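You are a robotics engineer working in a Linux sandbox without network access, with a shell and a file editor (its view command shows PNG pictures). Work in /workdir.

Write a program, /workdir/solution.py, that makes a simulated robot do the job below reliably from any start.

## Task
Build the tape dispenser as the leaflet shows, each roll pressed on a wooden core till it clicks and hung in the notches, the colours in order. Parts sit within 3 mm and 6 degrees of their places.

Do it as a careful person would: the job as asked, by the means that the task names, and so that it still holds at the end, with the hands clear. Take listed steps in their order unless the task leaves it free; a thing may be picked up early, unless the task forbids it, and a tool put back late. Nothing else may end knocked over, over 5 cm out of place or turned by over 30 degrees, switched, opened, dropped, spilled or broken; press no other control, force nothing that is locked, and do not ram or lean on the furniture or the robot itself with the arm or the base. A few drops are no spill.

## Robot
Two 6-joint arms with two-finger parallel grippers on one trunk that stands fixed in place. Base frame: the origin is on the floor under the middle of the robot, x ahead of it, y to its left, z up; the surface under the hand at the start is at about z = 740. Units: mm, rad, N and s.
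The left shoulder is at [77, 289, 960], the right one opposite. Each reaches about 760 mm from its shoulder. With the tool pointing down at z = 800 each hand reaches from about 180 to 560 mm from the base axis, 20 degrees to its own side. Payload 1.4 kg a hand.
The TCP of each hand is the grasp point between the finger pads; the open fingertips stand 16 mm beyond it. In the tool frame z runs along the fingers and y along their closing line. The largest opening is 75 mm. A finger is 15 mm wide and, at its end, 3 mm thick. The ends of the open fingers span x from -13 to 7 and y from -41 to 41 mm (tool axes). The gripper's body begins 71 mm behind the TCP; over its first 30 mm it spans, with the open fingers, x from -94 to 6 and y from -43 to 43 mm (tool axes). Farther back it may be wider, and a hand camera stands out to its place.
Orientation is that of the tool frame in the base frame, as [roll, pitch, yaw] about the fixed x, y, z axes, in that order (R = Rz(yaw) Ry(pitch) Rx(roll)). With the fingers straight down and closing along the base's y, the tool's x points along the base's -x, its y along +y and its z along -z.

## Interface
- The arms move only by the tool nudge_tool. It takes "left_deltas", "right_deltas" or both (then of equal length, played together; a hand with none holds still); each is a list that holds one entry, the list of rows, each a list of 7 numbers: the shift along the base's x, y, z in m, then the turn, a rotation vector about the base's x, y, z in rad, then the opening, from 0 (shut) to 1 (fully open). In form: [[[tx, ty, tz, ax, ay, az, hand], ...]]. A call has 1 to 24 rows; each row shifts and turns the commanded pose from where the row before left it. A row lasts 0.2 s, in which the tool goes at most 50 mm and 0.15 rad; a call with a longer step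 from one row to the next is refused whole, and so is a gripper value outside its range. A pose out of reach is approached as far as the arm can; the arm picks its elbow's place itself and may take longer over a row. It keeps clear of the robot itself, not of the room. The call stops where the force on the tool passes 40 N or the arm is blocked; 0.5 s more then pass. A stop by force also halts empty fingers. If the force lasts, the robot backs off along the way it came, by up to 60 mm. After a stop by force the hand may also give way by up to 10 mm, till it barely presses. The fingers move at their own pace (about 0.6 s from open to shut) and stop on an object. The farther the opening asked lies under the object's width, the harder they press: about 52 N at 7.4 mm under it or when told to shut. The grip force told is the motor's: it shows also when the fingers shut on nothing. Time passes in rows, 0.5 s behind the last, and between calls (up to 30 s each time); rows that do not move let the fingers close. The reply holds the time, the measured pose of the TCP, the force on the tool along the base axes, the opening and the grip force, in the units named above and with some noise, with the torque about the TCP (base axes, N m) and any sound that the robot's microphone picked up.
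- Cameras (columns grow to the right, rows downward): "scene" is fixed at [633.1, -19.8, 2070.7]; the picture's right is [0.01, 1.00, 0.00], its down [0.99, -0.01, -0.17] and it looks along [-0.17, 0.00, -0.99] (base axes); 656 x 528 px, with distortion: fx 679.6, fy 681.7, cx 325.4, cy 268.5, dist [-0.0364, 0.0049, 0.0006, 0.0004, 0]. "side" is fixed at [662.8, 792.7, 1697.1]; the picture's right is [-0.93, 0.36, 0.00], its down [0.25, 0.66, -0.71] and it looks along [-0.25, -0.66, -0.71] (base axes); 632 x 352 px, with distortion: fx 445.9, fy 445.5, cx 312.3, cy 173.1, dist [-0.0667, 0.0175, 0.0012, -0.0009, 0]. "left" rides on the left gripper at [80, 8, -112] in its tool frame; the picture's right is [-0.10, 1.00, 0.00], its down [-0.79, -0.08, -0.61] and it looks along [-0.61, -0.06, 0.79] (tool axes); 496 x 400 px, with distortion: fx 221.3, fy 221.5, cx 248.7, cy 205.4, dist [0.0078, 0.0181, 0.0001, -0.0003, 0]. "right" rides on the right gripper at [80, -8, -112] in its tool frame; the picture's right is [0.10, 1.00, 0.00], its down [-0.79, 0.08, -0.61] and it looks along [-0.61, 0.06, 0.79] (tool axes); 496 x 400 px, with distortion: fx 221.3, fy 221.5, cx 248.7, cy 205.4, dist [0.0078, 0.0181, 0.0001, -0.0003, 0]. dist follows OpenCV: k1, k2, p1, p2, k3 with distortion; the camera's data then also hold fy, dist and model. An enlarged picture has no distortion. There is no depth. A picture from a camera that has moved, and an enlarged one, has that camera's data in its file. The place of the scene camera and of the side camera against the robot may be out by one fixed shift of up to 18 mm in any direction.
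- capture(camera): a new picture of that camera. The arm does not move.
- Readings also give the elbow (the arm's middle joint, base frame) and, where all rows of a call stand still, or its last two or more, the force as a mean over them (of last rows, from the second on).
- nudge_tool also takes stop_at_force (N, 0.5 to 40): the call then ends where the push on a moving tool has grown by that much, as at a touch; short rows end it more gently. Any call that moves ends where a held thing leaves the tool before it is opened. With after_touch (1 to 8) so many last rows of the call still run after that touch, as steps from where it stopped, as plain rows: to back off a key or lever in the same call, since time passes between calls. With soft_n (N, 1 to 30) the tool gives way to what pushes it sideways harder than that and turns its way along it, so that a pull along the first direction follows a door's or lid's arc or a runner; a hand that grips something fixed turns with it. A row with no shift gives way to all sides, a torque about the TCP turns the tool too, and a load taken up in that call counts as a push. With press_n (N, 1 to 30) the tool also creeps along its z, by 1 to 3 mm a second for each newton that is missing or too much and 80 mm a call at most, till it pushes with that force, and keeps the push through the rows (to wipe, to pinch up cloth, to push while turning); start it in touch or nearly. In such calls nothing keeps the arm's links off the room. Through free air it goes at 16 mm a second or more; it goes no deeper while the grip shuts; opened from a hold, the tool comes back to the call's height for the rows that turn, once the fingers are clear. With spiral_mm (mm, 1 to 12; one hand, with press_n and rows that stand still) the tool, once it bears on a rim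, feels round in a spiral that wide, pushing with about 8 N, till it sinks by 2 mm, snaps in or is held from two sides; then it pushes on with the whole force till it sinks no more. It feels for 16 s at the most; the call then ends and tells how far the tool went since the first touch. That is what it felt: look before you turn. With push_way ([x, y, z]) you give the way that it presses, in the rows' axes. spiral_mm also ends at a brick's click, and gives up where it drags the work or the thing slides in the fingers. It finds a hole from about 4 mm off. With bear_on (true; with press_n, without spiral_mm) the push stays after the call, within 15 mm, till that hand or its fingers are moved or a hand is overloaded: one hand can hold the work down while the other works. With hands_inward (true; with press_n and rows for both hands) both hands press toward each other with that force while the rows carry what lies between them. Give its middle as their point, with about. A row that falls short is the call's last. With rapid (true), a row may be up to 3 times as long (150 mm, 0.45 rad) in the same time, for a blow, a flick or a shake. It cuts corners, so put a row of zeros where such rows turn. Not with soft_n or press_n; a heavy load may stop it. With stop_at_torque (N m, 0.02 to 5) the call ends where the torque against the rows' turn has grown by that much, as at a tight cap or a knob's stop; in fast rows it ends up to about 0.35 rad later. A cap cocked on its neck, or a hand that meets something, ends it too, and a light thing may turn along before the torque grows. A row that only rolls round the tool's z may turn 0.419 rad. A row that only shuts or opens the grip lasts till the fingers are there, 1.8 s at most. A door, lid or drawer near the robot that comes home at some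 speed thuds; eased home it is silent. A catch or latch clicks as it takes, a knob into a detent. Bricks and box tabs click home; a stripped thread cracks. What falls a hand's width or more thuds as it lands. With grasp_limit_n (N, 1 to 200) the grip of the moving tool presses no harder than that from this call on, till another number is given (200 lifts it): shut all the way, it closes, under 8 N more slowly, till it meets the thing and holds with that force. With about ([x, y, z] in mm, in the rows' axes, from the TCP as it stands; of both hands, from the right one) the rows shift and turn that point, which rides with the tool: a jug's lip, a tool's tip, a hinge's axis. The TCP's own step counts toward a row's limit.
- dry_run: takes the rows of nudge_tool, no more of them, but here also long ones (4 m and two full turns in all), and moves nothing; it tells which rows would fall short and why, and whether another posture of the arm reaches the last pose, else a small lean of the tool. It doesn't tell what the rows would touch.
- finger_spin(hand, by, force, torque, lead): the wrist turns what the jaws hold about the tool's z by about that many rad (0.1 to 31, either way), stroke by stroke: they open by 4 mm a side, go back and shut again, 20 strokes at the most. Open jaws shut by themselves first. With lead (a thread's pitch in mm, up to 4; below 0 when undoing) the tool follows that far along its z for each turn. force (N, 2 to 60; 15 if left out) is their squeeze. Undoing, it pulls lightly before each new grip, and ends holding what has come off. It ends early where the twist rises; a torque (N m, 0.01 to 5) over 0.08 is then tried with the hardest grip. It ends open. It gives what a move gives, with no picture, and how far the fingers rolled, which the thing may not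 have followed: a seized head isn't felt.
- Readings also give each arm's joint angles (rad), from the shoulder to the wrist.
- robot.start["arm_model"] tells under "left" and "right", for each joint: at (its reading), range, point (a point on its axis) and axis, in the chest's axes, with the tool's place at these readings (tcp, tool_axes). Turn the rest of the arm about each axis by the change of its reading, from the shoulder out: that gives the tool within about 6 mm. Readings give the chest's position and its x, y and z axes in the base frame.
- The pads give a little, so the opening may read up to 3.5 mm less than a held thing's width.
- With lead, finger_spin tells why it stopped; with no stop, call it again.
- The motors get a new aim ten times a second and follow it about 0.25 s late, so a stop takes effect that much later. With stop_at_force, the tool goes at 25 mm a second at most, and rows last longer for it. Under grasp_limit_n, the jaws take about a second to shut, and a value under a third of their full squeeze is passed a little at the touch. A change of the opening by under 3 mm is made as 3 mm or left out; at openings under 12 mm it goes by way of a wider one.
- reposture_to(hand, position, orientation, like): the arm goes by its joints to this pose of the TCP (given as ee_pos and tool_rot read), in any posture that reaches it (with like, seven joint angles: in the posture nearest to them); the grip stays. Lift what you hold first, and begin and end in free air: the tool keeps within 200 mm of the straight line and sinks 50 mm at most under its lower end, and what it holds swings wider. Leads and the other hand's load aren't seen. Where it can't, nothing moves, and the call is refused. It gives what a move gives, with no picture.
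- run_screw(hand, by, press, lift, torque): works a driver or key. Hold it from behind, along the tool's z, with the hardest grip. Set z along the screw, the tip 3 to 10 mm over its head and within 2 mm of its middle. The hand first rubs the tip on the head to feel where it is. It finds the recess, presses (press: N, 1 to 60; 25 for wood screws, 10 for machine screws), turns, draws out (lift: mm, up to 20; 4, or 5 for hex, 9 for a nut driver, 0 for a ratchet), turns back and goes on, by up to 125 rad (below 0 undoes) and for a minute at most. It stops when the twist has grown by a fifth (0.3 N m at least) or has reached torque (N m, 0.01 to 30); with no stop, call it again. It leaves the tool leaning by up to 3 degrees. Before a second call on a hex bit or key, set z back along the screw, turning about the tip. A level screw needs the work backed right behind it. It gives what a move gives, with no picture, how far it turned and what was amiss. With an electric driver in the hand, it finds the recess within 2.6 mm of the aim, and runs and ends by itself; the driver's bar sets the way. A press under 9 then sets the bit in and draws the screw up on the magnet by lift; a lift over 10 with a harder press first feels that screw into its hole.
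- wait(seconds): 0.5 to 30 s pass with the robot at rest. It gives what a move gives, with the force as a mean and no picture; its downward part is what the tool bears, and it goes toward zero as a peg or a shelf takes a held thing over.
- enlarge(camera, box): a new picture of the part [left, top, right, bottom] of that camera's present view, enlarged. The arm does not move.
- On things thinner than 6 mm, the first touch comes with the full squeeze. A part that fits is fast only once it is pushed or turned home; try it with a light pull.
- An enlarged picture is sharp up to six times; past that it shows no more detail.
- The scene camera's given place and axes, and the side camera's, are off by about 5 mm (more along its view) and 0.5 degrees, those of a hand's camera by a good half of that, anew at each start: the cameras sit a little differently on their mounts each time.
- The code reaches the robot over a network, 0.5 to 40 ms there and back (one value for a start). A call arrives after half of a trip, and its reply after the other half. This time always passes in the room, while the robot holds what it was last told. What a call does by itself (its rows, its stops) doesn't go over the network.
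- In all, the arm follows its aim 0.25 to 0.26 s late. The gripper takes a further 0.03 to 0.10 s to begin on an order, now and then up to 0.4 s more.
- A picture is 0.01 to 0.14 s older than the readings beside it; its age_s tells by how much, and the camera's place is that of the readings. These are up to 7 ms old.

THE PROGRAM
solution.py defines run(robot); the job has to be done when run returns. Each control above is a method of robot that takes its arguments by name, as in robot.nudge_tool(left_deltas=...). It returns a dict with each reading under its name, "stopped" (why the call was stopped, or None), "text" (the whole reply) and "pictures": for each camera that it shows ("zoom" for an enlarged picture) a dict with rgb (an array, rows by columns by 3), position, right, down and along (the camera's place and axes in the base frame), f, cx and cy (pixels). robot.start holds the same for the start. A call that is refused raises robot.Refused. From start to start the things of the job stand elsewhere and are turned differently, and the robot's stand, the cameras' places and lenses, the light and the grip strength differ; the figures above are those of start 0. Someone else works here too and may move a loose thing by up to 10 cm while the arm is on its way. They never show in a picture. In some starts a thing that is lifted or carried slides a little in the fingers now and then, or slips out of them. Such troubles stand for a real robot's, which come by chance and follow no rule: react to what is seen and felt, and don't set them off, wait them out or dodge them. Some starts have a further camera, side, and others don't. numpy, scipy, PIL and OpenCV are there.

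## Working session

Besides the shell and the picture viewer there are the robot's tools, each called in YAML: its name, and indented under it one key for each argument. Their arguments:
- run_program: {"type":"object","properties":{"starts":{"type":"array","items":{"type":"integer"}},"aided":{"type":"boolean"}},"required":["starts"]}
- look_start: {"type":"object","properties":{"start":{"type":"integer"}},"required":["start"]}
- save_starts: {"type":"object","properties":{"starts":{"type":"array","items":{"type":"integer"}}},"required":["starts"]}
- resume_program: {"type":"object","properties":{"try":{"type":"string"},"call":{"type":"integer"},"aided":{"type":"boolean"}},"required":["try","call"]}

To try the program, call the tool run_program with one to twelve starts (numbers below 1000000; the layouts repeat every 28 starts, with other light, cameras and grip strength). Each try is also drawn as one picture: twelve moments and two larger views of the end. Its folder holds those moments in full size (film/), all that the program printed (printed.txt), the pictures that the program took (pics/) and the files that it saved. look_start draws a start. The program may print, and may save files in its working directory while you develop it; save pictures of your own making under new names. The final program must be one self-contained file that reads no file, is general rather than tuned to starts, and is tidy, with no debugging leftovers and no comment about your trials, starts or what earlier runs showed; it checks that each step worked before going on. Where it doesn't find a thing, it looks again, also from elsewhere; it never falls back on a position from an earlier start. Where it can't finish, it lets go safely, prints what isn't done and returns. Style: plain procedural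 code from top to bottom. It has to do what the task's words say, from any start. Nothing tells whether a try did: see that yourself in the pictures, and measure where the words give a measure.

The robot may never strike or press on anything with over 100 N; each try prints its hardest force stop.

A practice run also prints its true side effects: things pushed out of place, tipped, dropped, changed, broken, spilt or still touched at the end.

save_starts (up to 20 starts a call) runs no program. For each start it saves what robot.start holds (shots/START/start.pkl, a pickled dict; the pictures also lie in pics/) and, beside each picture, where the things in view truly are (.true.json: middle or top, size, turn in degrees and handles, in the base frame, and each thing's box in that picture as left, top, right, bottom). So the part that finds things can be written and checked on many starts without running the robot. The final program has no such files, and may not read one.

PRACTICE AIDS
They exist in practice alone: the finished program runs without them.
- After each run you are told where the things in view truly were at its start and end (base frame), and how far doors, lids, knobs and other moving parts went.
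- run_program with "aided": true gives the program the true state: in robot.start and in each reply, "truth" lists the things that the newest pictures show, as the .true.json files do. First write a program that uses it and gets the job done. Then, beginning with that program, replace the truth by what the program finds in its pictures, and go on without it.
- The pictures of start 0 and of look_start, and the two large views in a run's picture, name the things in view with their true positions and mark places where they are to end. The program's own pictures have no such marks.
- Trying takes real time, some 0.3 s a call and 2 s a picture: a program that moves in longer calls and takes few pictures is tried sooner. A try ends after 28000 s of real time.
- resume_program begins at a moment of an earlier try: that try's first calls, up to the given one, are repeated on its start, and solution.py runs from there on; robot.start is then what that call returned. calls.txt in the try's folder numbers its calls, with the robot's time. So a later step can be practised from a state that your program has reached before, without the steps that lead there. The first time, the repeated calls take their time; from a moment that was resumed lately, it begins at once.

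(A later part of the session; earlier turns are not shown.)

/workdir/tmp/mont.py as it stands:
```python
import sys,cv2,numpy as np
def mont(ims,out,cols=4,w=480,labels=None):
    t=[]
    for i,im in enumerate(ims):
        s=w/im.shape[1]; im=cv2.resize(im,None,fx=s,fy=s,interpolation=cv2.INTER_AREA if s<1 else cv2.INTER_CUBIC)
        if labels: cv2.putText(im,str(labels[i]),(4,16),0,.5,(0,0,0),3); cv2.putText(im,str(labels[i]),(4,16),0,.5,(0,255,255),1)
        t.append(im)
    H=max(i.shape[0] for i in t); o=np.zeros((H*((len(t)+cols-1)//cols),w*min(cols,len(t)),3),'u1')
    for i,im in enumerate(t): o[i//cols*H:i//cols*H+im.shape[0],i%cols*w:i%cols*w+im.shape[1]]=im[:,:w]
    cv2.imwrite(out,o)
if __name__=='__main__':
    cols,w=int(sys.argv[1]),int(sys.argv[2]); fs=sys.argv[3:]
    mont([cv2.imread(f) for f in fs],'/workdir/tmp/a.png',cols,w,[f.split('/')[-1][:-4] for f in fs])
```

```bash
cd /workdir && cat src/g_hands.py src/h_job.py dev/hook.py
```

```text
# ---------------------------------------------------------------- taking, handing over and setting down

# How far, and by what angles, a pose may be off: the camera's without the grid, a held part's in the tool's axes.
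UNGUIDED = np.array([1.5, 1.5, 1.5, 0.006, 0.006, 0.006])
IN_FINGERS = np.array([2.5, 0.7, 2.5, 0.012, 0.05, 0.012])


def look_at(arm, *things, loaded=False):
    return sight(arm, np.concatenate([apply(thing.pose, thing.shape.corners) for thing in things]), loaded)


def play_of(thing):
    """How far a resting thing may be from where it was last seen, along and about its own level axes."""
    if thing is job.jig:
        return ON_TABLE * 0.7
    if thing.on is not None and thing.shape in (CHEEK, RAIL):
        return np.array([1.2, 1.0, 0.2, 0.003, 0.01, 0.012])
    if abs(thing.pose[2, :3]).max() < 0.99:
        return np.array([2.5, 2.5, 0.8, 0.05, 0.05, 0.001])
    return ON_TABLE * (2.5, 2.5, 2, 2, 2, 2.5 if len(thing.shape.turns) == 1 else 0.01)


def track(arm, thing, picture):
    """Fits a resting thing to a picture of the arm's camera; without the grid it also serves as the landmark."""
    frame = flat(*apply(thing.pose, thing.shape.middle)[:2], yaw_of(thing.pose), thing.pose[2, 3])
    shake = UNGUIDED * (not picture.support)
    for scale in (1, 5):
        play = play_of(thing) * (scale, scale, 1, 1, 1, scale)
        found = fit(thing, [picture], np.hypot(play, shake), frame)
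        if found.score > 0.45:
            where = frame @ twist(np.eye(4), found.x * play ** 2 / (play ** 2 + shake ** 2)) @ inverse(frame) @ thing.pose
            picture.pose = where @ inverse(found.pose) @ picture.pose
            take_bearing(arm, picture)
            return move_thing(thing, where)
    thing.lost = True
    raise Trouble(f'the {thing.name} is not where it was')


def pinched(arm):
    """The held thing's pose in the tool's frame, squared up between the fingers."""
    off = arm.in_hand @ arm.grip.tool
    return pose(ry(np.arctan2(off[0, 2], off[2, 2])), off[:3, 3] * (1, 0, 1)) @ inverse(arm.grip.tool)


def check_grip(arm):
    if abs(arm.width - arm.grip.width + 1) > 1.2 + 0.06 * arm.grip.width:
        thing, arm.held, arm.held.lost = arm.held, None, True
        raise Trouble(f'the {thing.name} is not in the {arm.name} hand')


def check_hold(arm, picture):
    """Makes sure that the thing is still in the hand, and measures how it sits there."""
    check_grip(arm)
    arm.held.pose = picture.tool @ pinched(arm)
    found = fit(arm.held, [picture], IN_FINGERS, picture.tool)
    if found.score < 0.45:
        wider = fit(arm.held, [picture], IN_FINGERS * (4, 1, 4, 1, 5, 1), picture.tool)
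        found = wider if wider.score > found.score + 0.08 else found
    arm.held.pose, arm.in_hand = found.pose, inverse(picture.tool) @ found.pose


def close_on(arm, thing, grip):
    before = tool_now(arm)
    set_opening(arm, 0)
    arm.held, arm.grip, arm.in_hand, thing.on = thing, grip, inverse(before) @ thing.pose, None
    arm.in_hand = pinched(arm)
    check_grip(arm)


def draw_back(arm, way):
    """Moves the tool along a straight line, as far of it as the arm reaches."""
    for share in (1, 0.7, 0.4):
        goal = shift(*share * np.asarray(way)) @ tool_now(arm)
        if links_for(arm, goal, -0.02) is not None:
            return glide(arm, goal, 8, learn=False)


def pick(arm, thing, grip, spin):
    """Takes up a resting thing."""
    def above(height):
        tool = thing.pose @ grip.tool
        return shift(*height * upward(tool)) @ tool

    thing.pose = thing.pose @ spin
    park(partner(arm))
    set_opening(arm, grip.opening)
    travel(arm, links_for(arm, above(HOVER)))
    planned = thing.pose
    track(arm, thing, look_at(arm, thing))
    if np.linalg.norm(gap(thing.pose, planned)[:3]) > 6:
        raise Trouble(f'the {thing.name} has moved')
    glide(arm, above(32))
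    track(arm, thing, look_at(arm, thing))
    settle(arm, above(26), (0, 0, FINGERTIP), (2.5, 1.2, 9))
    glide(arm, above(0), 6)
    try:
        off = gap(inverse(above(0)) @ tool_now(arm), np.eye(4))
        if np.linalg.norm(off[:3]) > 4:
            raise Trouble(f'the fingers do not get round the {thing.name}')
        settle(arm, above(0), (0, 0, FINGERTIP), (1.2, 0.8, 1.2), 2)
        close_on(arm, thing, grip)
    except Trouble:
        set_opening(arm, grip.opening)
        draw_back(arm, HOVER * upward(tool_now(arm)))
        raise
    draw_back(arm, (0, 0, HOVER))
    check_hold(arm, look_at(arm, thing))


def hand_over(giver, goals):
    """Passes the held thing to the other hand, in a grip that suits the goals."""
    thing, taker = giver.held, partner(giver)
    for grip, spin in second_grips(giver, goals)[:12]:
        cost, giver_links, taker_links = plan_meeting(giver, giver.in_hand @ spin @ grip.tool, grip.opening)
        if np.isfinite(cost):
            break
    else:
        raise Trouble(f'the {thing.name} cannot be handed over')
    giver.in_hand = giver.in_hand @ spin
    giver.grip = SimpleNamespace(**{**vars(giver.grip), 'tool': inverse(spin) @ giver.grip.tool})
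    park(taker)
    travel(giver, giver_links)
    check_hold(giver, sight(giver))
    set_opening(taker, grip.opening)
    travel(taker, taker_links)
    for back in (28, 14, 0):
        picture = look_at(taker, thing)
        found = fit(thing, [picture], (3, 3, 3, 0.02, 0.02, 0.02), thing.pose @ shift(*thing.shape.middle))
        if found.score < 0.4:
            draw_back(taker, -HOVER * tool_now(taker)[:3, 2])
            raise Trouble(f'the {taker.name} hand does not see the {thing.name}')
        thing.pose = found.pose
        glide(taker, thing.pose @ grip.tool @ shift(z=-back), 6)
    settle(taker, thing.pose @ grip.tool, (0, 0, FINGERTIP), (1.2, 0.8, 1.2), 2)
    try:
        close_on(taker, thing, grip)
    except Trouble:
        thing.lost = False
        set_opening(taker, grip.opening)
        draw_back(taker, -HOVER * tool_now(taker)[:3, 2])
        raise
    giver.held = None
    set_opening(giver, giver.grip.opening)
    draw_back(giver, -HOVER * tool_now(giver)[:3, 2])
    park(giver)
    check_hold(taker, look_at(taker, thing))


def holder_of(thing):
    return next((arm for arm in job.arms if arm.held is thing), None)


def fetch(thing, goals):
    """Gets the thing into a hand that can bring it to one of the goals. Returns that arm and that goal."""
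    for _ in range(5):
        arm = holder_of(thing)
        if arm:
            actual = SimpleNamespace(tool=inverse(pinched(arm)), release=arm.grip.release)
            goal = plan_placing(arm, thing, actual, goals)[1]
            if goal:
                return arm, goal
            hand_over(arm, goals)
        else:
            plan = plan_pick(thing, goals)
            plan = plan if plan[1] else plan_pick(thing, [])
            if not plan[1]:
                raise Trouble(f'no hand can take the {thing.name}')
            pick(plan[1], thing, *plan[2:])
    raise Trouble(f'no grip on the {thing.name} will do')


def tool_for(arm, goal, height):
    return shift(z=height) @ goal.seat.pose @ goal.pose @ inverse(arm.in_hand)


def offset(arm, goal):
    """How far the held thing's middle is from the goal, and how it is turned, in the seat's axes."""
    middle = shift(*arm.held.shape.middle)
    return gap(inverse(goal.seat.pose) @ tool_now(arm) @ arm.in_hand @ middle, goal.pose @ middle)


def line_up(arm, goal, tolerance):
    """Brings the held thing just over its seat, within the tolerance along x and y and about z."""
    links = links_for(arm, tool_for(arm, goal, max(HOVER, goal.entry + 20)), -0.02)
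    park(partner(arm))
    travel(arm, links if links is not None else links_for(arm, tool_for(arm, goal, goal.entry + 20), -0.1))
    for height in (12, 6, 2.5, 0, 6, 2.5, 0, 6, 2.5, 0):
        check_grip(arm)
        if height != 2.5:
            picture = look_at(arm, arm.held, goal.seat)
            check_hold(arm, picture)
            track(arm, goal.seat, picture)
        if height:
            glide(arm, tool_for(arm, goal, goal.entry + height))
        elif np.abs(offset(arm, goal)[[0, 1, 5]] / tolerance).max() < 1:
            return


def bear_down(arm, goal, force, height=0.0):
    """Leads the held thing down to a height over its goal and presses on it. Returns how high it then is."""
    path = straight_path(arm, tool_for(arm, goal, height), 2.5)
    tool, joints, axes = arm_chain(arm, path[-1])
    torque = jacobian(joints, axes, apply(tool @ arm.in_hand, arm.held.shape.middle))[2] * -force / 1000
    follow(arm, path + path[-1:] * 6, False, np.outer(np.r_[np.zeros(len(path)), 0.25, 0.5, 0.75, 1, 1, 1], torque))
    return offset(arm, goal)[2]


def seat_in(arm, goal, tolerance, force=3.0):
    """Sets the held thing into its seat; where it catches, it is lifted and tried a little to the side."""
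    for aside in ((0, 0), (0, 0), (1, 0), (-1, 0), (0, 1), (0, -1)):
        trial = new_goal(goal.seat, shift(*np.multiply(aside, tolerance[:2]) * 2) @ goal.pose, goal.entry)
        line_up(arm, trial, tolerance)
        if bear_down(arm, trial, force) < max(2.0, goal.entry / 3):
            return
        draw_back(arm, (0, 0, goal.entry + 15 - offset(arm, goal)[2]))
    raise Trouble(f'the {arm.held.name} does not go into the {goal.seat.name}')


def let_go(arm, seat, where):
    """Releases the held thing, which comes to rest at that pose in the seat's frame, and lifts the hand."""
    thing, arm.held = arm.held, None
    set_opening(arm, arm.grip.release)
    thing.pose, thing.on = seat.pose @ where, seat
    draw_back(arm, HOVER * upward(tool_now(arm)))
# ---------------------------------------------------------------- the job

def confirm(arm, thing, seat):
    """Looks whether a part that was let go sits where it should."""
    picture = look_at(arm, thing, seat)
    track(arm, seat, picture)
    wanted = thing.pose
    track(arm, thing, picture)
    middle = shift(*thing.shape.middle)
    x = gap(thing.pose @ middle, wanted @ middle)
    if np.linalg.norm(x[:3]) > 2.8 or np.linalg.norm(x[3:]) > 0.09:
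        raise Trouble(f'the {thing.name} does not sit in the {seat.name}')


def fit_cheek(cheek, slot):
    arm, goal = fetch(cheek, [new_goal(job.base, shift(slot, 0, FLOOR), BASE_TOP - FLOOR)])
    seat_in(arm, goal, (0.6, 0.9, 0.012))
    let_go(arm, job.base, goal.pose)
    confirm(arm, cheek, job.base)


def fit_rail():
    arm, goal = fetch(job.rail, [new_goal(job.base, shift(0, RAIL_SLOT, FLOOR + RAIL_SEAT), 42 - RAIL_SEAT)])
    seat_in(arm, goal, (0.6, 0.7, 0.01))
    let_go(arm, job.base, goal.pose)
    confirm(arm, job.rail, job.base)


def hole_of(core):
    """The jig's hole in which a core stands, or None."""
    place = apply(inverse(job.jig.pose), core.pose[:3, 3])
    return next((hole for hole in HOLES if np.linalg.norm(place - (*hole, JIG_TOP - CORE_PIN)) < 3), None)


def roll_goal(hole):
    return new_goal(job.jig, shift(*hole, JIG_TOP - CORE_PIN + ROLL_SEAT), 16.5)


def stand_core(roll):
    """Sees to it that a core stands in the jig, in a hole to which the roll can be brought. Returns that core."""
    standing = [core for core in job.cores if hole_of(core)]
    if standing:
        return min(standing, key=lambda core: plan_pick(roll, [roll_goal(hole_of(core))])[0])
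    goals = [new_goal(job.jig, shift(*hole, JIG_TOP - CORE_PIN), CORE_PIN, min(plan_pick(roll, [roll_goal(hole)])[0], 5))
             for hole in HOLES if min(distance(core, apply(job.jig.pose, ring(22, 22, *hole))).min() for core in job.cores) > 4]
    core = min(job.cores, key=lambda core: plan_pick(core, goals)[0] if not holder_of(core) else 0)
    arm, goal = fetch(core, goals)
    seat_in(arm, goal, (0.6, 0.6, 1))
    let_go(arm, job.jig, goal.pose)
    confirm(arm, core, job.jig)
    return core


def press_roll(roll, colour):
    core = stand_core(roll)
    arm, goal = fetch(roll, [roll_goal(hole_of(core))])
    goal = new_goal(core, inverse(core.pose) @ goal.seat.pose @ goal.pose, goal.entry)
    line_up(arm, goal, (0.6, 0.6, 1))
    for force in (5, 15, 25, 30):
        bear_down(arm, goal, force)
        if 'click' in arm.heard:
            break
    set_opening(arm, 0)
    job.things, job.cores = others(core), [other for other in job.cores if other is not core]
    roll.shape, arm.in_hand = SPOOLS[colour], arm.in_hand @ shift(z=-ROLL_SEAT)
    arm.grip = SimpleNamespace(**{**vars(arm.grip), 'tool': shift(z=ROLL_SEAT) @ arm.grip.tool})
    draw_back(arm, (0, 0, HOVER))
    check_hold(arm, look_at(arm, roll))


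def hang_roll(roll, x):
    def hung(height, side, aside=0.0):
        return shift(x, NOTCH, FLOOR + height) @ pose(ry(side * np.pi / 2)) @ shift(z=aside - CORE_MIDDLE)

    arm, goal = fetch(roll, [new_goal(job.base, hung(height, side, 0.65), 76 - height, 0.1 * (height - 46))
                             for height in (46, 48, 50, 52) for side in (1, -1)])
    seat_in(arm, goal, (0.6, 1.2, 0.02), 0)
    let_go(arm, job.base, hung(NOTCH_SEAT, np.sign(goal.pose[0, 2])))
    confirm(arm, roll, job.base)


def persist(step, *arguments):
    """Does a step; after a mishap, what is lost is looked for and the step is begun again."""
    for attempt in range(4):
        try:
            lost = [thing for thing in job.things if thing.lost]
            if lost:
                search(lost, look_from_above())
                for thing in lost:
                    thing.lost = False
            return step(*arguments)
        except Trouble as trouble:
            print('mishap:', trouble)
    raise Trouble('gave up')


def build():
    for cheek, slot in list(zip(job.cheeks, SLOTS))[::-1]:
        persist(fit_cheek, cheek, slot)
    persist(fit_rail)
    for roll, colour, x in zip(job.rolls, TAPES, SLOTS + 14.5):
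        persist(press_roll, roll, colour)
        persist(hang_roll, roll, x)
    for arm in job.arms:
        park(arm)


def run(robot):
    job.robot = robot
    add_grips()
    try:
        find_everything(robot.start)
        build()
    except Trouble as trouble:
        print('not done:', trouble)


# ---- development hooks (never in the final program)
import pickle, time, traceback, copy, functools
np.set_printoptions(precision=2,suppress=True,linewidth=200)
LOG=[]; NP=[0]; NC=[0]; RT=[0.0]; T0=time.time()
_out=open('debug.txt','w'); _print=print
def note(*a): _print(*a,file=_out,flush=True)
def print(*a): note('PRINT',*a); _print('[%d]'%NC[0],*a)
def _small(p): 
    q=copy.copy(p); q.rgb=cv2.imencode('.jpg',np.clip(p.rgb[...,::-1],0,255).astype('u1'),[1,95,cv2.IMWRITE_JPEG_SAMPLING_FACTOR,cv2.IMWRITE_JPEG_SAMPLING_FACTOR_444])[1]
    for k in list(vars(q)):
        if k not in('rgb','f','centre','size','told','pose','support','n'): delattr(q,k)
    return q
def _shape_name(s):
    for k,v in globals().items():
        if v is s: return k
    for k in('ROLLS','SPOOLS'):
        for c,v in globals()[k].items():
            if v is s: return '%s[%r]'%(k,c)
def _x(x): return '[%.1f %.1f %.1f | %.1f %.1f %.1f]'%(*x[:3],*np.degrees(x[3:]))
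class _Robot:
    def __init__(s,r): s.r=r; s.start=r.start; s.Refused=r.Refused
    def __getattr__(s,k):
        def f(**a):
            NC[0]+=1; r=getattr(s.r,k)(**a); RT[0]=r.get('time_s',RT[0]); s.last=r; return r
        return f
_photograph=photograph
def photograph(camera,box=None):
    p=_photograph(camera,box); NP[0]+=1; p.n=NC[0]
    if camera not in('left','right'): LOG.append(dict(kind='scene',pic=_small(p),cam=camera))
    return p
_sight=sight
def sight(arm,*a,**k):
    before=tool_now(arm); p=_sight(arm,*a,**k); d=gap(tool_now(arm),before)
    note('    sight %d %s n=%d jump'%(p.n,arm.name,p.support),_x(d),'tcp',tool_now(arm)[:3,3].round(1),'w %.1f'%arm.width)
    LOG.append(dict(kind='sight',pic=_small(p),cam=arm.name,eye=arm.eye.copy(),width=arm.width,held=arm.held and arm.held.name,in_hand=arm.in_hand,
       things=[(t.name,_shape_name(t.shape),t.pose.copy()) for t in job.things],fits=[]))
    p.entry=LOG[-1]
    return p
_fit=fit
def fit(thing,pictures,doubt,frame=None,blockers=None):
    f=_fit(thing,pictures,doubt,frame,blockers)
    if len(pictures)==1 and hasattr(pictures[0],'entry'):
        note('      fit %s %.2f/%d'%(thing.name,f.score,f.seen),_x(f.x),'+-',_x(f.doubt))
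        pictures[0].entry['fits'].append(dict(name=thing.name,shape=_shape_name(thing.shape),first=thing.pose.copy(),pose=f.pose,camera=pictures[0].pose.copy(),doubt=doubt,frame=frame,score=f.score))
    return f
_send=send
def send(arm,aims):
    c=NC[0]; st=_send(arm,aims); r=job.robot.last; aim=joints_for(arm.side,aims[-1])
    txt=[l for l in arm.heard.split('\n') if any(w in l.lower() for w in('sound','click','thud','heard','short','stop','left the','reach'))]
    F=np.array(r[arm.name+'_contact_force'])
    if aim is not None:
        lag=(aim-arm.motors)*1e3
        if VERBOSE or txt or st or np.abs(lag).max()>35: note('      send %d %s lag'%(NC[0],arm.name[0]),lag.round().astype(int),'F',F.round().astype(int),'w %.1f'%arm.width,st or '',' | '.join(txt))
    LOG.append(dict(kind='send',n=NC[0],arm=arm.name,aim=aim,motors=arm.motors.copy(),F=F,M=r[arm.name+'_wrist_torque'],stopped=st,text=arm.heard if txt or st else '',lag=arm.lag.copy()))
    return st
VERBOSE=False
def _traced(name,depth,after=None):
    g=globals()[name]
    def f(*a,**k):
        note('  '*depth+'%s %s  (call %d, t %.0f, real %.0f)'%(name,' '.join(str(getattr(x,'name',x)) for x in a if hasattr(x,'name') or isinstance(x,(str,float,int))),NC[0],RT[0],time.time()-T0))
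        r=g(*a,**k)
        if after: note('  '*depth+' ->',after(r,*a))
        return r
    globals()[name]=f
for _n in('find_everything','fit_cheek','fit_rail','press_roll','hang_roll','stand_core','search','move_base'):
    if _n in globals(): _traced(_n,0)
_traced('pick',1,lambda r,arm,th,grip,spin:'tilt %d w %.1f in-hand %s'%(np.degrees(np.arccos(-tool_now(arm)[2,2])),arm.width,_x(gap(arm.in_hand@grip.tool,np.eye(4)))))
_traced('hand_over',1,lambda r,g,goals:'w %.1f in-hand %s'%(partner(g).width,_x(gap(partner(g).in_hand@partner(g).grip.tool,np.eye(4)))))
_traced('line_up',1,lambda r,arm,goal,tol:_x(offset(arm,goal)))
_traced('bear_down',1,lambda r,arm,goal,*a:_x(offset(arm,goal))+' F %s'%np.round(job.robot.last[arm.name+'_contact_force']))
_traced('let_go',1); _traced('confirm',1)
def dump(): pickle.dump(LOG,open('log.pkl','wb'))
_run=run
def run(robot):
    try: _run(_Robot(robot))
    except Exception: print(traceback.format_exc()[-700:]); note(traceback.format_exc())
    note('END call %d t %.0f real %.0f cpu %.0f'%(NC[0],RT[0],time.time()-T0,time.process_time())); dump()
```

```bash
cd /workdir && cat tmp/lib.py tmp/show.py tmp/ed.py tmp/t_plan.py tmp/t_fing.py; ls runs | tail -30; ls dev tmp
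```

```text
import sys,glob,pickle,json,time; sys.path.insert(0,'/workdir/tmp')
from mont import mont
for _f in sorted(glob.glob('/workdir/src/*.py')): exec(compile(open(_f).read(),_f,'exec'))
np.set_printoptions(precision=2,suppress=True,linewidth=200)
def load_start(s): return pickle.load(open(f'/workdir/shots/{s}/start.pkl','rb'))
def truths(s):
    th={}
    for f in glob.glob(f'/workdir/shots/{s%28}/pics/*.true.json'):
        for t in json.load(open(f))['things']: th[(t['name'],tuple(t['centre']))]=t
    return list(th.values())
def bench_truth(s):
    r=[t for t in truths(s) if t['name']=='combed rail'][0]
    return flat(*r['centre'][:2],np.radians(r['yaw']),740)@shift(-125,-70)
def bgr(p): return np.clip(p.rgb[...,::-1],0,255).astype('u1').copy()
def ortho(p,low,high,step=1,z=0): return np.clip(sample(p.rgb,project(p,plane_points(low,high,step,z)))[::-1,:,::-1],0,255).astype('u1').copy()
def rect(p,O,U,V,ur,vr,res=.15,tick=5):
    us=np.arange(*ur,res);vs=np.arange(vr[1],vr[0],-res);A,B=np.meshgrid(us,vs)
    X=np.array(O,float)+A[...,None]*np.array(U,float)+B[...,None]*np.array(V,float)
    o=np.clip(sample(p.rgb,project(p,X))[...,::-1],0,255).astype('u1').copy()
    for a in np.arange(np.ceil(ur[0]/tick)*tick,ur[1],tick):
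        for b in np.arange(np.ceil(vr[0]/tick)*tick,vr[1],tick):
            cv2.circle(o,(int(round((a-ur[0])/res)),int(round((vr[1]-b)/res))),1,(255,0,255),-1)
        if a%(2*tick)==0: cv2.putText(o,'%d'%a,(int((a-ur[0])/res)-10,o.shape[0]-3),0,.4,(255,0,255),1)
    for b in np.arange(np.ceil(vr[0]/tick)*tick,vr[1],tick):
        if b%(2*tick)==0: cv2.putText(o,'%d'%b,(0,int((vr[1]-b)/res)+4),0,.4,(255,0,255),1)
    return o
def load_log(run,s=None):
    L=pickle.load(open(glob.glob(f'/workdir/runs/{run}*/log.pkl' if s is None else f'/workdir/runs/{run}_start{s}/log.pkl')[0],'rb'))
    for e in L:
        if 'pic' in e:
            p=e['pic']; p.rgb=cv2.imdecode(p.rgb,1)[...,::-1].astype('f4'); p.chroma=None; p.hand=hand_solids(p.pose@inverse(e['eye']),e['width']) if 'eye' in e else []
    return L
S15=[2,4,5,7,9,11,12,13,15,19,21,27]
def tiles_of(L): return [e['pic'] for e in L if e['kind']=='scene' and e['cam']=='scene'][1:7]
def mosaic(tiles,low=(-60,-60),high=(720,450),step=1,z=0):
    P=plane_points(low,high,step,z); out=np.zeros(P.shape[:2]+(3,),'f4'); best=np.full(P.shape[:2],0.)
    for p in tiles:
        px=project(p,P); d=np.minimum(px,p.size-1-px).min(-1); m=d>best; out[m]=sample(p.rgb,px)[m]; best[m]=d[m]
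    return np.clip(out[::-1,:,::-1],0,255).astype('u1').copy()

def overlay(p,things,k=2,crop=None,blockers=None):
    im=cv2.resize(bgr(p),None,fx=k,fy=k,interpolation=cv2.INTER_CUBIC); allp=[]
    for t in things:
        if t.shape.edges is None: continue
        S=edge_samples(p,t.shape,t.pose,[b for b in (things if blockers is None else blockers) if b is not t])
        for q in S.pixels: cv2.circle(im,tuple(np.rint((q+.5)*k-.5).astype(int)),1,(255,0,255),-1)
    if crop is not None:
        px=(project(p,apply(crop.pose,crop.shape.corners))+.5)*k; c=(px.min(0)+px.max(0))/2; r=np.ptp(px,axis=0).max()/2*1.3
        im=cv2.warpAffine(im,np.array([[1,0,r-c[0]],[0,1,r-c[1]]]).round(),(int(2*r),int(2*r)))
    return im
def scene_of(run,s):
    L=load_log(run,s); job.things=[]; job.scene=L[0]['pic']; T=tiles_of(L); find_mat(job.scene); refine_scene(T); return L,T

def things_of(e): return [new_thing(n,eval(s),p) for n,s,p in e['things'] if s]
def entry(L,n): return [e for e in L if e['kind']=='sight' and e['pic'].n==n][0]
def show(run,s,ns,cols=3,w=520,out='tmp/a.png',crop=None,k=2):
    L=load_log(run,s); ims=[]; lab=[]
    for n in ns:
        e=entry(L,n); p=e['pic']; TH=things_of(e)
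        im=cv2.resize(bgr(p),None,fx=k,fy=k,interpolation=cv2.INTER_CUBIC); last=None
        for f in e['fits']:
            sh=eval(f['shape']); p.pose=f['camera']; p.hand=hand_solids(p.pose@inverse(e['eye']),e['width'])
            S=edge_samples(p,sh,f['pose'],[b for b in TH if not(b.shape is sh and np.abs(b.pose-f['first']).max()<8)])
            for q in S.pixels: cv2.circle(im,tuple(np.rint((q+.5)*k-.5).astype(int)),1,(255,0,255) if f['name']==e['held'] else (255,255,0),-1)
            if crop and crop in f['name']: last=(project(p,apply(f['pose'],sh.corners))+.5)*k
        if not e['fits']: im=overlay(p,TH,k)
        if last is not None:
            c=(last.min(0)+last.max(0))/2; r=np.ptp(last,axis=0).max()/2*1.4
            im=cv2.warpAffine(im,np.array([[1,0,r-c[0]],[0,1,r-c[1]]]).round(),(int(2*r),int(2*r)))
        ims.append(im); lab.append(n)
    mont(ims,out,cols,w,lab)
exec(open('/workdir/tmp/lib.py').read())
a=sys.argv[1:]; o=dict(x.split('=') for x in a if '=' in x); a=[x for x in a if '=' not in x]
show(a[0],a[1],[int(x) for x in a[2:]],int(o.get('cols',3)),int(o.get('w',520)),crop=o.get('crop'),k=int(o.get('k',2)))
def edit(p,*pairs):
    p=p if '/' in p else 'src/'+p
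    s=open('/workdir/'+p).read()
    for a,b in pairs:
        assert s.count(a)==1,(p,a,s.count(a))
        s=s.replace(a,b)
    open('/workdir/'+p,'w').write(s)
def redo(p,name,new):
    """replace a whole top-level def"""
    import re
    p=p if '/' in p else 'src/'+p
    s=open('/workdir/'+p).read()
    m=re.search(r'^def %s\(.*?(?=^\S|\Z)'%name,s,re.S|re.M); assert m,name
    s=s[:m.start()]+(new.strip('\n')+'\n\n\n' if new.strip() else '')+s[m.end():]
    open('/workdir/'+p,'w').write(s)
exec(open('/workdir/tmp/lib.py').read())
def world(s):
    st=load_start(s); B=bench_truth(s); I=inverse(B)
    job.arms=[new_arm(n,st,B) for n in('left','right')]
    for a in job.arms: a.motors=np.array([-1.0,-0.3,1.6,1.45,np.pi/2,0.0])
    lf=add_room(B); lf.shape=LEAFLET; lf.pose=flat(300,258)
    add_thing('wall', make_shape([block((-500, 1500), (190, 300), (0, 800))]), shift(y=258))
    job.jig=add_thing('jig',JIG,flat(494.4,180)); rack=add_thing('rack',RACK,flat(109.7,180.2)); h=add_thing('holder',HOLDER,flat(125,70))
    job.cheeks=[add_thing('cheek', CHEEK, rack.pose @ shift(x, 0, FLOOR), rack) for x in RACK_SLOTS]
    job.rail=add_thing('rail',RAIL,h.pose@shift(z=FLOOR),h); job.cores=[]; R={}
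    for t in truths(s):
        c=apply(I,t['centre']); n=t['name']
        if 'base' in n: job.base=add_thing('base',BASE,flat(c[0],c[1],np.radians(t['yaw'])-yaw_of(B)))
        if 'core' in n:
            T=shift(*c)
            if t['tilt']:
                d=c[:2]-(494.4,180); k=np.argmax(np.abs(d)); w=np.zeros(3); w[k]=np.sign(d[k]); T=pose(turn(np.cross((0,0,1),w)*np.radians(t['tilt'])),c)
            job.cores.append(add_thing('core',CORE,T@shift(z=-14)))
        if 'roll' in n: R[n.split()[0]]=add_thing(n,ROLLS[n.split()[0]],flat(*c[:2]))
        if n=='leaflet': lf.pose=flat(c[0],c[1]-96)
    job.rolls=[R[c] for c in TAPES]; add_grips()
def tell(p):
    return '--' if p[1] is None else '%s%d/%.1f'%(p[1].name[0].upper(),np.degrees(np.arccos(-p[2].tool[2,2])),p[0])
if __name__=='__main__':
  for s in [int(a) for a in sys.argv[1:]] or range(28):
    t0=time.time(); world(s); o=['%2d y%4d'%(s,np.degrees(yaw_of(job.base.pose)))]
    for c,x in list(zip(job.cheeks,SLOTS))[::-1]:
        g=[new_goal(job.base,shift(x,0,FLOOR),10)]; o.append(tell(plan_pick(c,g))); c.pose=job.base.pose@g[0].pose
    g=[new_goal(job.base,shift(0,RAIL_SLOT,FLOOR+RAIL_SEAT),15)]; o.append('rail '+tell(plan_pick(job.rail,g))); job.rail.pose=job.base.pose@g[0].pose
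    o.append('cores')
    for c in job.cores:
        if c.pose[2,3]<6: o.append(tell(plan_pick(c,[new_goal(job.jig,shift(*h,7),5) for h in HOLES])))
    o.append('rolls')
    for c in job.rolls: o.append(tell(plan_pick(c,[new_goal(job.jig,shift(*h,13.5),16) for h in HOLES])))
    o.append('hang'); sp=new_thing('sp',SPOOLS['red'],np.eye(4))
    for x in(-43.5,43.5):
        g=[new_goal(job.base,shift(x,NOTCH,FLOOR+v)@pose(ry(sd*np.pi/2))@shift(z=-14),30,.1*(v-46)) for v in(46,49,52) for sd in(1,-1)]
        o.append('/'.join('%.1f'%min(plan_placing(a,sp,gr,g)[0] for gr in sp.shape.grips) for a in job.arms))
    print(' '.join(o),'%.0fs'%(time.time()-t0))
exec(open('/workdir/tmp/lib.py').read())
def pair(w):
    pcs=[p+(0,sg*w/2,0) for sg in(-1,1) for p in FINGERS[sg].pieces[:2]]
    return make_shape(pcs+[PALM.pieces[0]]+[FINGERS[sg].pieces[2]+(0,sg*w/2,0) for sg in(-1,1)],[outline(p,DARK,2) for p in pcs])
job.things=[]; ims=[]
for run,s in(('018',21),('018',10)):
    L=load_log(run,s); S=[e for e in L if e['kind']=='sight']
    for cam in('left','right'):
        E=[e for e in S if e['cam']==cam]; eye=E[-1]['eye']
        for lo,hi in((70,80),(20,30),(5,12)):
            P=[e['pic'] for e in E if lo<e['width']<hi][:6]
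            if not P: continue
            w=np.mean([e['width'] for e in E if lo<e['width']<hi][:6])
            for p in P: p.pose=eye; p.hand=[]
            t=new_thing('f',pair(w),np.eye(4)); f=fit(t,P,(1.5,1.5,1.5,.015,.015,.015)); print(run,s,cam,'w %.1f'%w,'%.2f'%f.score,f.x[:3],np.degrees(f.x[3:]),f.doubt[:3])
            t.pose=f.pose
            if len(ims)<4: ims.append(overlay(P[1 if len(P)>1 else 0],[t],3)[300:1100,200:1300])
mont(ims,'tmp/a.png',2,800)
003_start17
004_start13
005_start1
006_start17
007_start24
007_start3
008_start26
009_start25
010_start25
011_start0
012_start0
013_start0
014_start0
015_start11
015_start12
015_start13
015_start15
015_start19
015_start2
015_start21
015_start27
015_start4
015_start5
015_start7
015_start9
016_start21
016_start27
017_start21
018_start10
018_start21
dev:
e1.py
e10.py
e2.py
e3.py
e4.py
e5.py
e6.py
e7.py
e8.py
e9.py
hook.py
x_kin.py
x_mat.py
x_rig.py

tmp:
C17.pkl
P.pkl
V.pkl
a.png
b.png
body.pkl
cal.py
cal24.pkl
cal3.pkl
common.py
ed.py
fit.py
fr.pkl
fr.py
kin0.py
lib.py
m0.png
m1.png
m2.png
m3.png
m4.png
mont.py
o1.txt
o2.txt
show.py
t.py
t_find.py
t_fing.py
t_per.py
t_plan.py
tab.py
truths.txt
```

```bash
cd /workdir && sed -n 1,400p runs/018_start21/debug.txt | cut -c1-170 | sed -n 30,110p; cat start0/pics/000_scene.true.json 2>/dev/null | head -50; ls runs/018_start21 runs/018_start21/pics | head -30
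```

```text
      fit cheek 0.56/252 [0.2 1.0 -0.1 | -0.6 0.1 0.6] +- [0.4 0.3 0.6 | 0.4 0.4 0.4]
      fit base 0.86/745 [0.4 -0.5 0.1 | 0.0 0.0 0.3] +- [0.1 0.1 0.1 | 0.1 0.1 0.1]
    sight 70 left n=954 jump [-0.1 -0.4 -0.5 | -0.1 0.1 -0.0] tcp [352.  168.3  64.4] w 9.2
      fit cheek 0.56/250 [-0.1 1.1 0.3 | -0.1 -0.1 0.2] +- [0.5 0.3 0.8 | 0.4 0.4 0.4]
      fit base 0.86/706 [-0.0 0.0 0.0 | 0.0 0.0 0.0] +- [0.1 0.1 0.1 | 0.1 0.1 0.1]
    sight 73 left n=1062 jump [-0.2 0.2 -0.2 | 0.0 0.0 0.0] tcp [351.  167.   53.2] w 9.2
      fit cheek 0.47/237 [0.8 -0.9 -1.1 | -0.3 0.5 -0.2] +- [0.4 0.3 0.7 | 0.6 0.4 0.4]
      fit base 0.86/670 [-0.0 0.1 0.0 | 0.0 0.0 0.0] +- [0.1 0.1 0.1 | 0.1 0.1 0.1]
    sight 74 left n=1048 jump [-0.0 0.0 -0.0 | 0.0 0.0 -0.0] tcp [351.  167.   53.2] w 9.2
      fit cheek 0.52/202 [0.1 1.0 1.0 | 0.1 -1.6 0.4] +- [0.4 0.3 0.7 | 0.7 0.6 0.5]
      fit base 0.85/658 [0.1 -0.0 0.0 | 0.0 0.0 0.0] +- [0.1 0.1 0.1 | 0.1 0.1 0.1]
    sight 77 left n=978 jump [-0.4 0.2 0.4 | 0.0 0.0 0.1] tcp [352.7 171.1  58.6] w 9.2
      fit cheek 0.55/250 [-0.8 1.0 -0.1 | -0.7 1.2 0.2] +- [0.4 0.3 0.7 | 0.4 0.5 0.4]
      fit base 0.86/700 [0.1 -0.0 0.0 | 0.0 0.0 -0.1] +- [0.1 0.1 0.1 | 0.1 0.1 0.1]
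    sight 78 left n=969 jump [-0.0 -0.0 -0.0 | -0.0 0.0 0.0] tcp [352.7 171.   58.6] w 9.2
      fit cheek 0.61/253 [-0.1 1.2 0.6 | -0.5 -0.7 0.1] +- [0.5 0.3 0.8 | 0.4 0.6 0.4]
      fit base 0.86/700 [0.0 0.0 0.0 | 0.0 0.0 -0.0] +- [0.1 0.1 0.1 | 0.1 0.1 0.1]
    sight 81 left n=1026 jump [-0.2 0.2 -0.2 | 0.0 0.1 -0.1] tcp [352.8 168.9  54.7] w 9.2
      fit cheek 0.59/253 [1.6 1.7 -1.8 | -1.2 0.6 0.2] +- [0.4 0.3 0.8 | 0.4 0.5 0.3]
      fit base 0.86/686 [-0.1 -0.0 -0.0 | 0.0 0.0 0.1] +- [0.1 0.1 0.1 | 0.1 0.1 0.1]
   -> [-1.0 -2.5 11.4 | -0.9 1.0 -0.4]
  bear_down left 3.0  (call 81, t 195, real 152)
   -> [-0.3 -0.1 8.6 | 0.2 -0.5 -0.2] F [-1. -1.  4.]
  line_up left  (call 83, t 201, real 156)
    sight 85 left n=708 jump [-0.5 -0.3 -0.5 | -0.1 0.1 -0.0] tcp [352.5 171.4  95.4] w 9.2
      fit cheek 0.59/244 [-1.6 -1.0 1.2 | -0.1 0.0 -0.3] +- [0.3 0.2 0.6 | 0.3 0.4 0.3]
      fit base 0.87/741 [0.1 -0.0 -0.0 | 0.0 0.0 -0.0] +- [0.1 0.1 0.1 | 0.1 0.1 0.1]
    sight 87 left n=942 jump [0.3 -0.3 -0.2 | -0.0 0.0 -0.1] tcp [350.5 167.6  61.6] w 9.2
      fit cheek 0.55/237 [0.4 -0.1 0.4 | -1.0 -1.1 -0.2] +- [0.7 0.3 1.0 | 0.4 0.6 0.4]
      fit base 0.86/701 [-0.2 0.1 -0.0 | 0.0 -0.0 0.1] +- [0.1 0.1 0.1 | 0.1 0.1 0.1]
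    sight 90 left n=973 jump [-0.2 0.2 0.2 | 0.0 0.0 0.0] tcp [351.6 171.   55.9] w 9.2
      fit cheek 0.58/253 [-0.3 1.1 0.3 | -0.7 -0.0 0.1] +- [0.5 0.2 0.8 | 0.3 0.6 0.3]
      fit base 0.86/691 [0.0 0.0 0.0 | 0.0 0.0 -0.1] +- [0.1 0.1 0.1 | 0.1 0.1 0.1]
    sight 91 left n=975 jump [-0.0 -0.0 0.0 | -0.0 0.0 -0.0] tcp [351.6 170.9  55.9] w 9.2
      fit cheek 0.56/250 [-0.5 1.1 -0.3 | -0.8 1.1 0.1] +- [0.8 0.3 1.0 | 0.3 0.6 0.3]
      fit base 0.86/691 [-0.0 0.0 0.0 | 0.0 0.0 0.0] +- [0.1 0.1 0.1 | 0.1 0.1 0.1]
    sight 94 left n=1050 jump [0.2 -0.2 -0.8 | -0.1 -0.0 -0.0] tcp [353.2 167.5  55.2] w 9.2
      fit cheek 0.50/252 [0.3 0.9 -0.2 | -0.3 0.1 0.7] +- [0.7 0.3 1.0 | 0.5 0.5 0.4]
      fit base 0.86/677 [-0.0 0.1 -0.0 | 0.0 -0.0 -0.0] +- [0.1 0.1 0.1 | 0.1 0.1 0.1]
    sight 95 left n=1043 jump [0.0 0.0 -0.0 | -0.0 0.0 -0.0] tcp [353.2 167.6  55.2] w 9.2
      fit cheek 0.50/252 [0.0 1.1 -0.0 | -0.3 0.0 0.7] +- [0.7 0.3 1.0 | 0.5 0.5 0.5]
      fit base 0.86/677 [0.0 0.0 -0.0 | 0.0 -0.0 0.0] +- [0.1 0.1 0.1 | 0.1 0.1 0.1]
    sight 98 left n=1041 jump [0.0 -0.4 -0.4 | -0.1 0.0 -0.0] tcp [352.1 168.9  54.6] w 9.2
      fit cheek 0.58/236 [-0.2 1.0 0.7 | -0.3 -0.9 0.3] +- [0.7 0.3 1.0 | 0.5 0.6 0.5]
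      fit base 0.85/682 [-0.1 0.0 -0.0 | 0.0 0.0 0.0] +- [0.1 0.1 0.1 | 0.1 0.1 0.1]
   -> [-0.7 0.1 10.0 | 0.9 0.1 0.4]
  bear_down left 3.0  (call 98, t 216, real 172)
      send 99 l lag [ -6  43  12 -13  -7  -5] F [-2 -1  6] w 9.2  
   -> [1.3 2.2 7.7 | 0.6 -0.1 -0.1] F [-2. -1.  6.]
  line_up left  (call 100, t 222, real 176)
    sight 102 left n=852 jump [-0.4 -1.0 -1.4 | -0.2 0.2 -0.1] tcp [354.3 166.8  91.7] w 9.2
      fit cheek 0.55/244 [0.2 -1.1 -0.7 | 0.0 0.9 -0.3] +- [0.3 0.2 0.6 | 0.4 0.4 0.3]
      fit base 0.87/732 [0.1 -0.1 -0.0 | -0.0 -0.0 0.1] +- [0.1 0.1 0.1 | 0.1 0.1 0.1]
    sight 104 left n=933 jump [0.6 -0.3 -0.1 | -0.0 -0.0 -0.1] tcp [352.2 167.5  65.9] w 9.2
      fit cheek 0.55/257 [0.2 0.9 1.1 | -0.8 -2.1 0.5] +- [0.4 0.3 0.7 | 0.4 0.5 0.4]
      fit base 0.86/714 [-0.1 0.2 -0.0 | 0.0 0.0 -0.0] +- [0.1 0.1 0.1 | 0.1 0.1 0.1]
    sight 107 left n=1043 jump [-0.9 0.7 0.3 | 0.1 0.1 0.1] tcp [351.4 169.4  55.8] w 9.2
      fit cheek 0.60/249 [2.4 0.2 -3.4 | -1.2 1.9 -0.5] +- [0.4 0.3 0.6 | 0.4 0.5 0.4]
      fit base 0.86/692 [0.0 0.1 -0.0 | 0.0 0.0 -0.0] +- [0.1 0.1 0.1 | 0.1 0.1 0.1]
    sight 108 left n=1016 jump [-0.0 0.0 0.0 | 0.0 -0.0 0.0] tcp [351.4 169.4  55.8] w 9.2
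      fit cheek 0.61/246 [0.2 0.3 -1.2 | -1.2 1.6 -0.4] +- [0.4 0.3 0.6 | 0.4 0.4 0.4]
      fit base 0.86/692 [-0.0 -0.0 -0.0 | 0.0 0.0 0.0] +- [0.1 0.1 0.1 | 0.1 0.1 0.1]
    sight 111 left n=887 jump [-0.2 -0.0 -0.1 | -0.0 0.0 -0.0] tcp [352.8 172.5  54.5] w 9.2
      fit cheek 0.60/253 [1.0 1.2 -1.3 | -1.5 0.6 -0.4] +- [0.4 0.3 0.7 | 0.4 0.4 0.4]
      fit base 0.87/674 [-0.1 -0.1 -0.0 | 0.0 -0.0 0.1] +- [0.1 0.1 0.1 | 0.1 0.1 0.1]
    sight 112 left n=886 jump [0.0 -0.0 0.0 | -0.0 0.0 -0.0] tcp [352.8 172.5  54.5] w 9.2
      fit cheek 0.59/252 [0.2 0.7 -0.3 | -0.9 0.1 0.3] +- [0.5 0.3 0.7 | 0.5 0.4 0.5]
      fit base 0.86/674 [0.0 0.0 -0.0 | 0.0 -0.0 -0.0] +- [0.1 0.1 0.1 | 0.1 0.1 0.1]
    sight 115 left n=808 jump [0.9 -0.1 0.4 | 0.0 -0.1 -0.0] tcp [355.4 175.4  55.1] w 9.2
      fit cheek 0.47/241 [-0.0 0.1 0.2 | -0.1 -0.0 0.1] +- [0.5 0.3 0.7 | 0.5 0.4 0.4]
      fit base 0.87/656 [0.0 0.1 -0.0 | 0.0 0.0 -0.1] +- [0.1 0.1 0.1 | 0.1 0.1 0.1]
   -> [2.1 0.7 14.5 | 0.1 -1.1 -0.3]
  bear_down left 3.0  (call 115, t 237, real 192)
      send 116 l lag [  3  61  17 -16  19   4] F [ 3 -1  9] w 9.2  
   -> [2.9 0.8 12.4 | 0.5 -0.9 -0.5] F [ 3. -1.  9.]
  line_up left  (call 117, t 243, real 197)
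    sight 119 left n=557 jump [-0.2 -0.5 -0.8 | -0.1 0.1 -0.0] tcp [350.7 176.   94. ] w 9.2
      fit cheek 0.58/250 [0.5 0.2 -0.7 | -0.3 1.4 0.2] +- [0.9 0.3 1.1 | 0.4 0.6 0.5]
      fit base 0.87/737 [0.1 0.0 -0.0 | 0.0 -0.0 -0.0] +- [0.1 0.1 0.1 | 0.1 0.1 0.1]
    sight 121 left n=801 jump [0.0 0.0 -0.0 | 0.0 0.0 -0.0] tcp [349.7 173.9  58.2] w 9.2
      fit cheek 0.63/256 [0.4 0.1 0.0 | 0.2 -0.8 -0.0] +- [0.5 0.2 0.7 | 0.3 0.5 0.3]
runs/018_start21:
calls.txt
debug.txt
film
film.png
log.pkl
pics
printed.txt
solution.py

runs/018_start21/pics:
000_left.json
000_left.png
000_right.json
000_right.png
000_scene.json
000_scene.png
000_side.json
000_side.png
004_scene.json
004_scene.png
005_zoom.json
005_zoom.png
006_zoom.json
006_zoom.png
007_zoom.json
007_zoom.png
008_zoom.json
008_zoom.png
009_zoom.json
```

View /workdir/runs/018_start21/film.png

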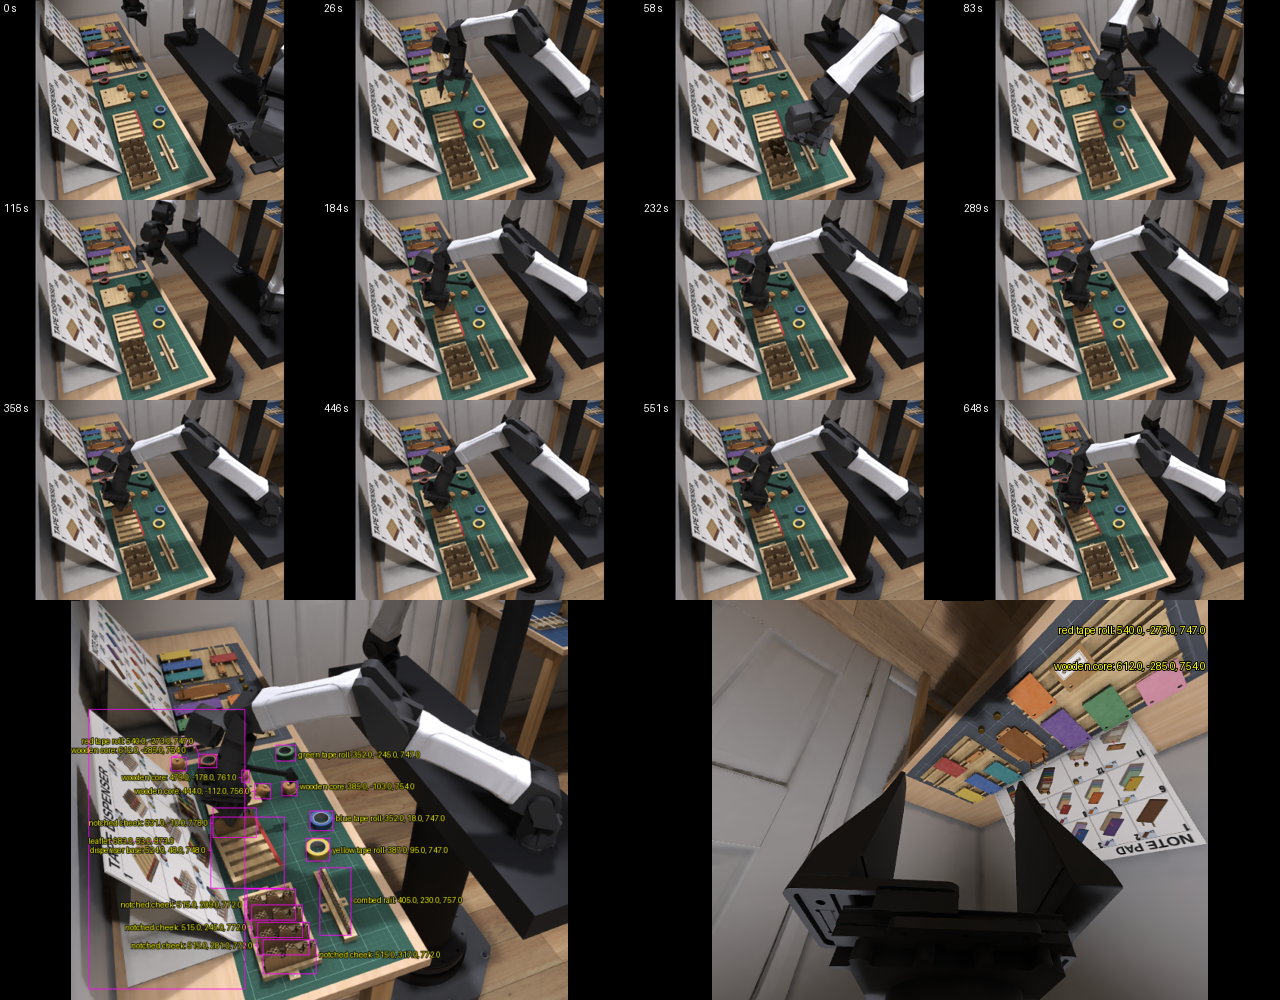

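```bash
cd /workdir && sed -n 1,30p runs/018_start21/debug.txt | cut -c1-170; python tmp/show.py 018 21 57 59 66 68 73 81 cols=3 w=560
```

```text
find_everything   (call 0, t 0, real 0)
    sight 12 left n=1335 jump [-5.4 2.1 7.5 | -0.4 -2.4 -3.7] tcp [119.4  24.6 155.1] w 75.0
    sight 15 left n=1266 jump [-0.8 12.2 -3.3 | -0.5 1.2 -0.0] tcp [366.3 139.1 143.7] w 75.0
    sight 18 left n=574 jump [0.4 -1.2 -2.4 | -0.2 -0.0 -0.1] tcp [ 39.6  -0.8 138. ] w 75.0
    sight 21 left n=1652 jump [-1.0 -1.8 -1.1 | -0.4 0.3 -0.1] tcp [434.8  72.6 151.2] w 75.0
    sight 24 left n=997 jump [1.2 0.2 -0.8 | -0.0 -0.1 -0.1] tcp [147.5  79.1 142.7] w 75.0
    sight 26 left n=649 jump [0.0 0.6 0.0 | 0.1 -0.0 0.1] tcp [ 24.   89.1 152.3] w 75.0
    sight 28 left n=1141 jump [0.7 -0.8 -0.4 | -0.2 -0.1 -0.1] tcp [118.9  62.9 135.9] w 75.0
    sight 30 left n=890 jump [-1.1 0.3 -0.7 | -0.0 0.2 0.1] tcp [393.4  78.5 126.9] w 75.0
    sight 35 right n=1049 jump [-1.5 7.8 3.4 | 1.2 0.4 0.2] tcp [506.8 -10.1 124.6] w 75.0
    sight 37 right n=1578 jump [0.4 -1.0 -0.6 | -0.1 -0.3 0.1] tcp [254.8   2.4 134.7] w 75.0
    sight 40 right n=1018 jump [-1.0 0.8 0.2 | 0.3 0.1 -0.0] tcp [562.9 114.5 157.1] w 75.0
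    sight 43 right n=1282 jump [-0.3 -0.3 0.1 | 0.0 0.0 -0.0] tcp [516.   54.1 138.9] w 75.0
    sight 46 right n=948 jump [0.3 -0.6 -0.8 | -0.1 -0.1 0.0] tcp [261.4  21.8 124.7] w 75.0
    sight 48 right n=1517 jump [0.1 -0.1 -0.6 | 0.0 -0.1 0.1] tcp [514.3 110.1 155.7] w 75.0
    sight 50 right n=994 jump [-0.0 0.0 0.1 | 0.0 0.0 -0.0] tcp [543.8  14.3 129. ] w 75.0
    sight 52 right n=1451 jump [-0.1 -0.1 0.1 | 0.0 -0.0 0.1] tcp [299.8   1.1 154.2] w 75.0
search   (call 52, t 120, real 71)
fit_cheek cheek 58.0  (call 52, t 120, real 111)
  pick left cheek  (call 52, t 120, real 111)
    sight 58 left n=484 jump [0.2 -0.6 -0.8 | -0.1 0.0 -0.1] tcp [181.4 176.5  95.1] w 23.5
      fit cheek 0.68/238 [0.5 -0.5 -0.0 | 0.0 -0.1 0.0] +- [0.3 0.3 0.2 | 0.2 0.4 0.2]
    sight 60 left n=0 jump [-0.0 -0.0 0.0 | -0.0 0.0 0.0] tcp [182.2 178.4  78. ] w 23.5
      fit cheek 0.70/238 [0.4 1.2 -0.3 | -0.2 -0.3 -0.1] +- [0.4 0.9 0.8 | 0.3 0.5 0.2]
    sight 66 left n=0 jump [-0.0 0.0 0.0 | -0.0 0.0 0.0] tcp [181.  177.9  90.4] w 9.2
      fit cheek 0.63/244 [0.9 -1.0 -2.0 | -0.2 -0.8 -0.3] +- [0.3 0.2 0.6 | 0.3 0.4 0.3]
   -> tilt 19 w 9.2 in-hand [-0.1 -1.0 -2.2 | -0.2 -1.0 -0.3]
  line_up left  (call 66, t 178, real 134)
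    sight 68 left n=806 jump [-0.1 -1.4 -1.4 | -0.3 0.1 -0.1] tcp [351.3 167.4  93.7] w 9.2
      fit cheek 0.56/252 [0.2 1.0 -0.1 | -0.6 0.1 0.6] +- [0.4 0.3 0.6 | 0.4 0.4 0.4]Traceback (most recent call last):
  File "/workdir/tmp/show.py", line 3, in <module>
    show(a[0],a[1],[int(x) for x in a[2:]],int(o.get('cols',3)),int(o.get('w',520)),crop=o.get('crop'),k=int(o.get('k',2)))
    ~~~~^^^^^^^^^^^^^^^^^^^^^^^^^^^^^^^^^^^^^^^^^^^^^^^^^^^^^^^^^^^^^^^^^^^^^^^^^^^^^^^^^^^^^^^^^^^^^^^^^^^^^^^^^^^^^^^^^^^
  File "<string>", line 59, in show
  File "<string>", line 55, in entry
IndexError: list index out of range
```

```bash
cd /workdir && python tmp/show.py 018 21 58 60 66 68 73 81 cols=3 w=600
```

```text
(no output)
```

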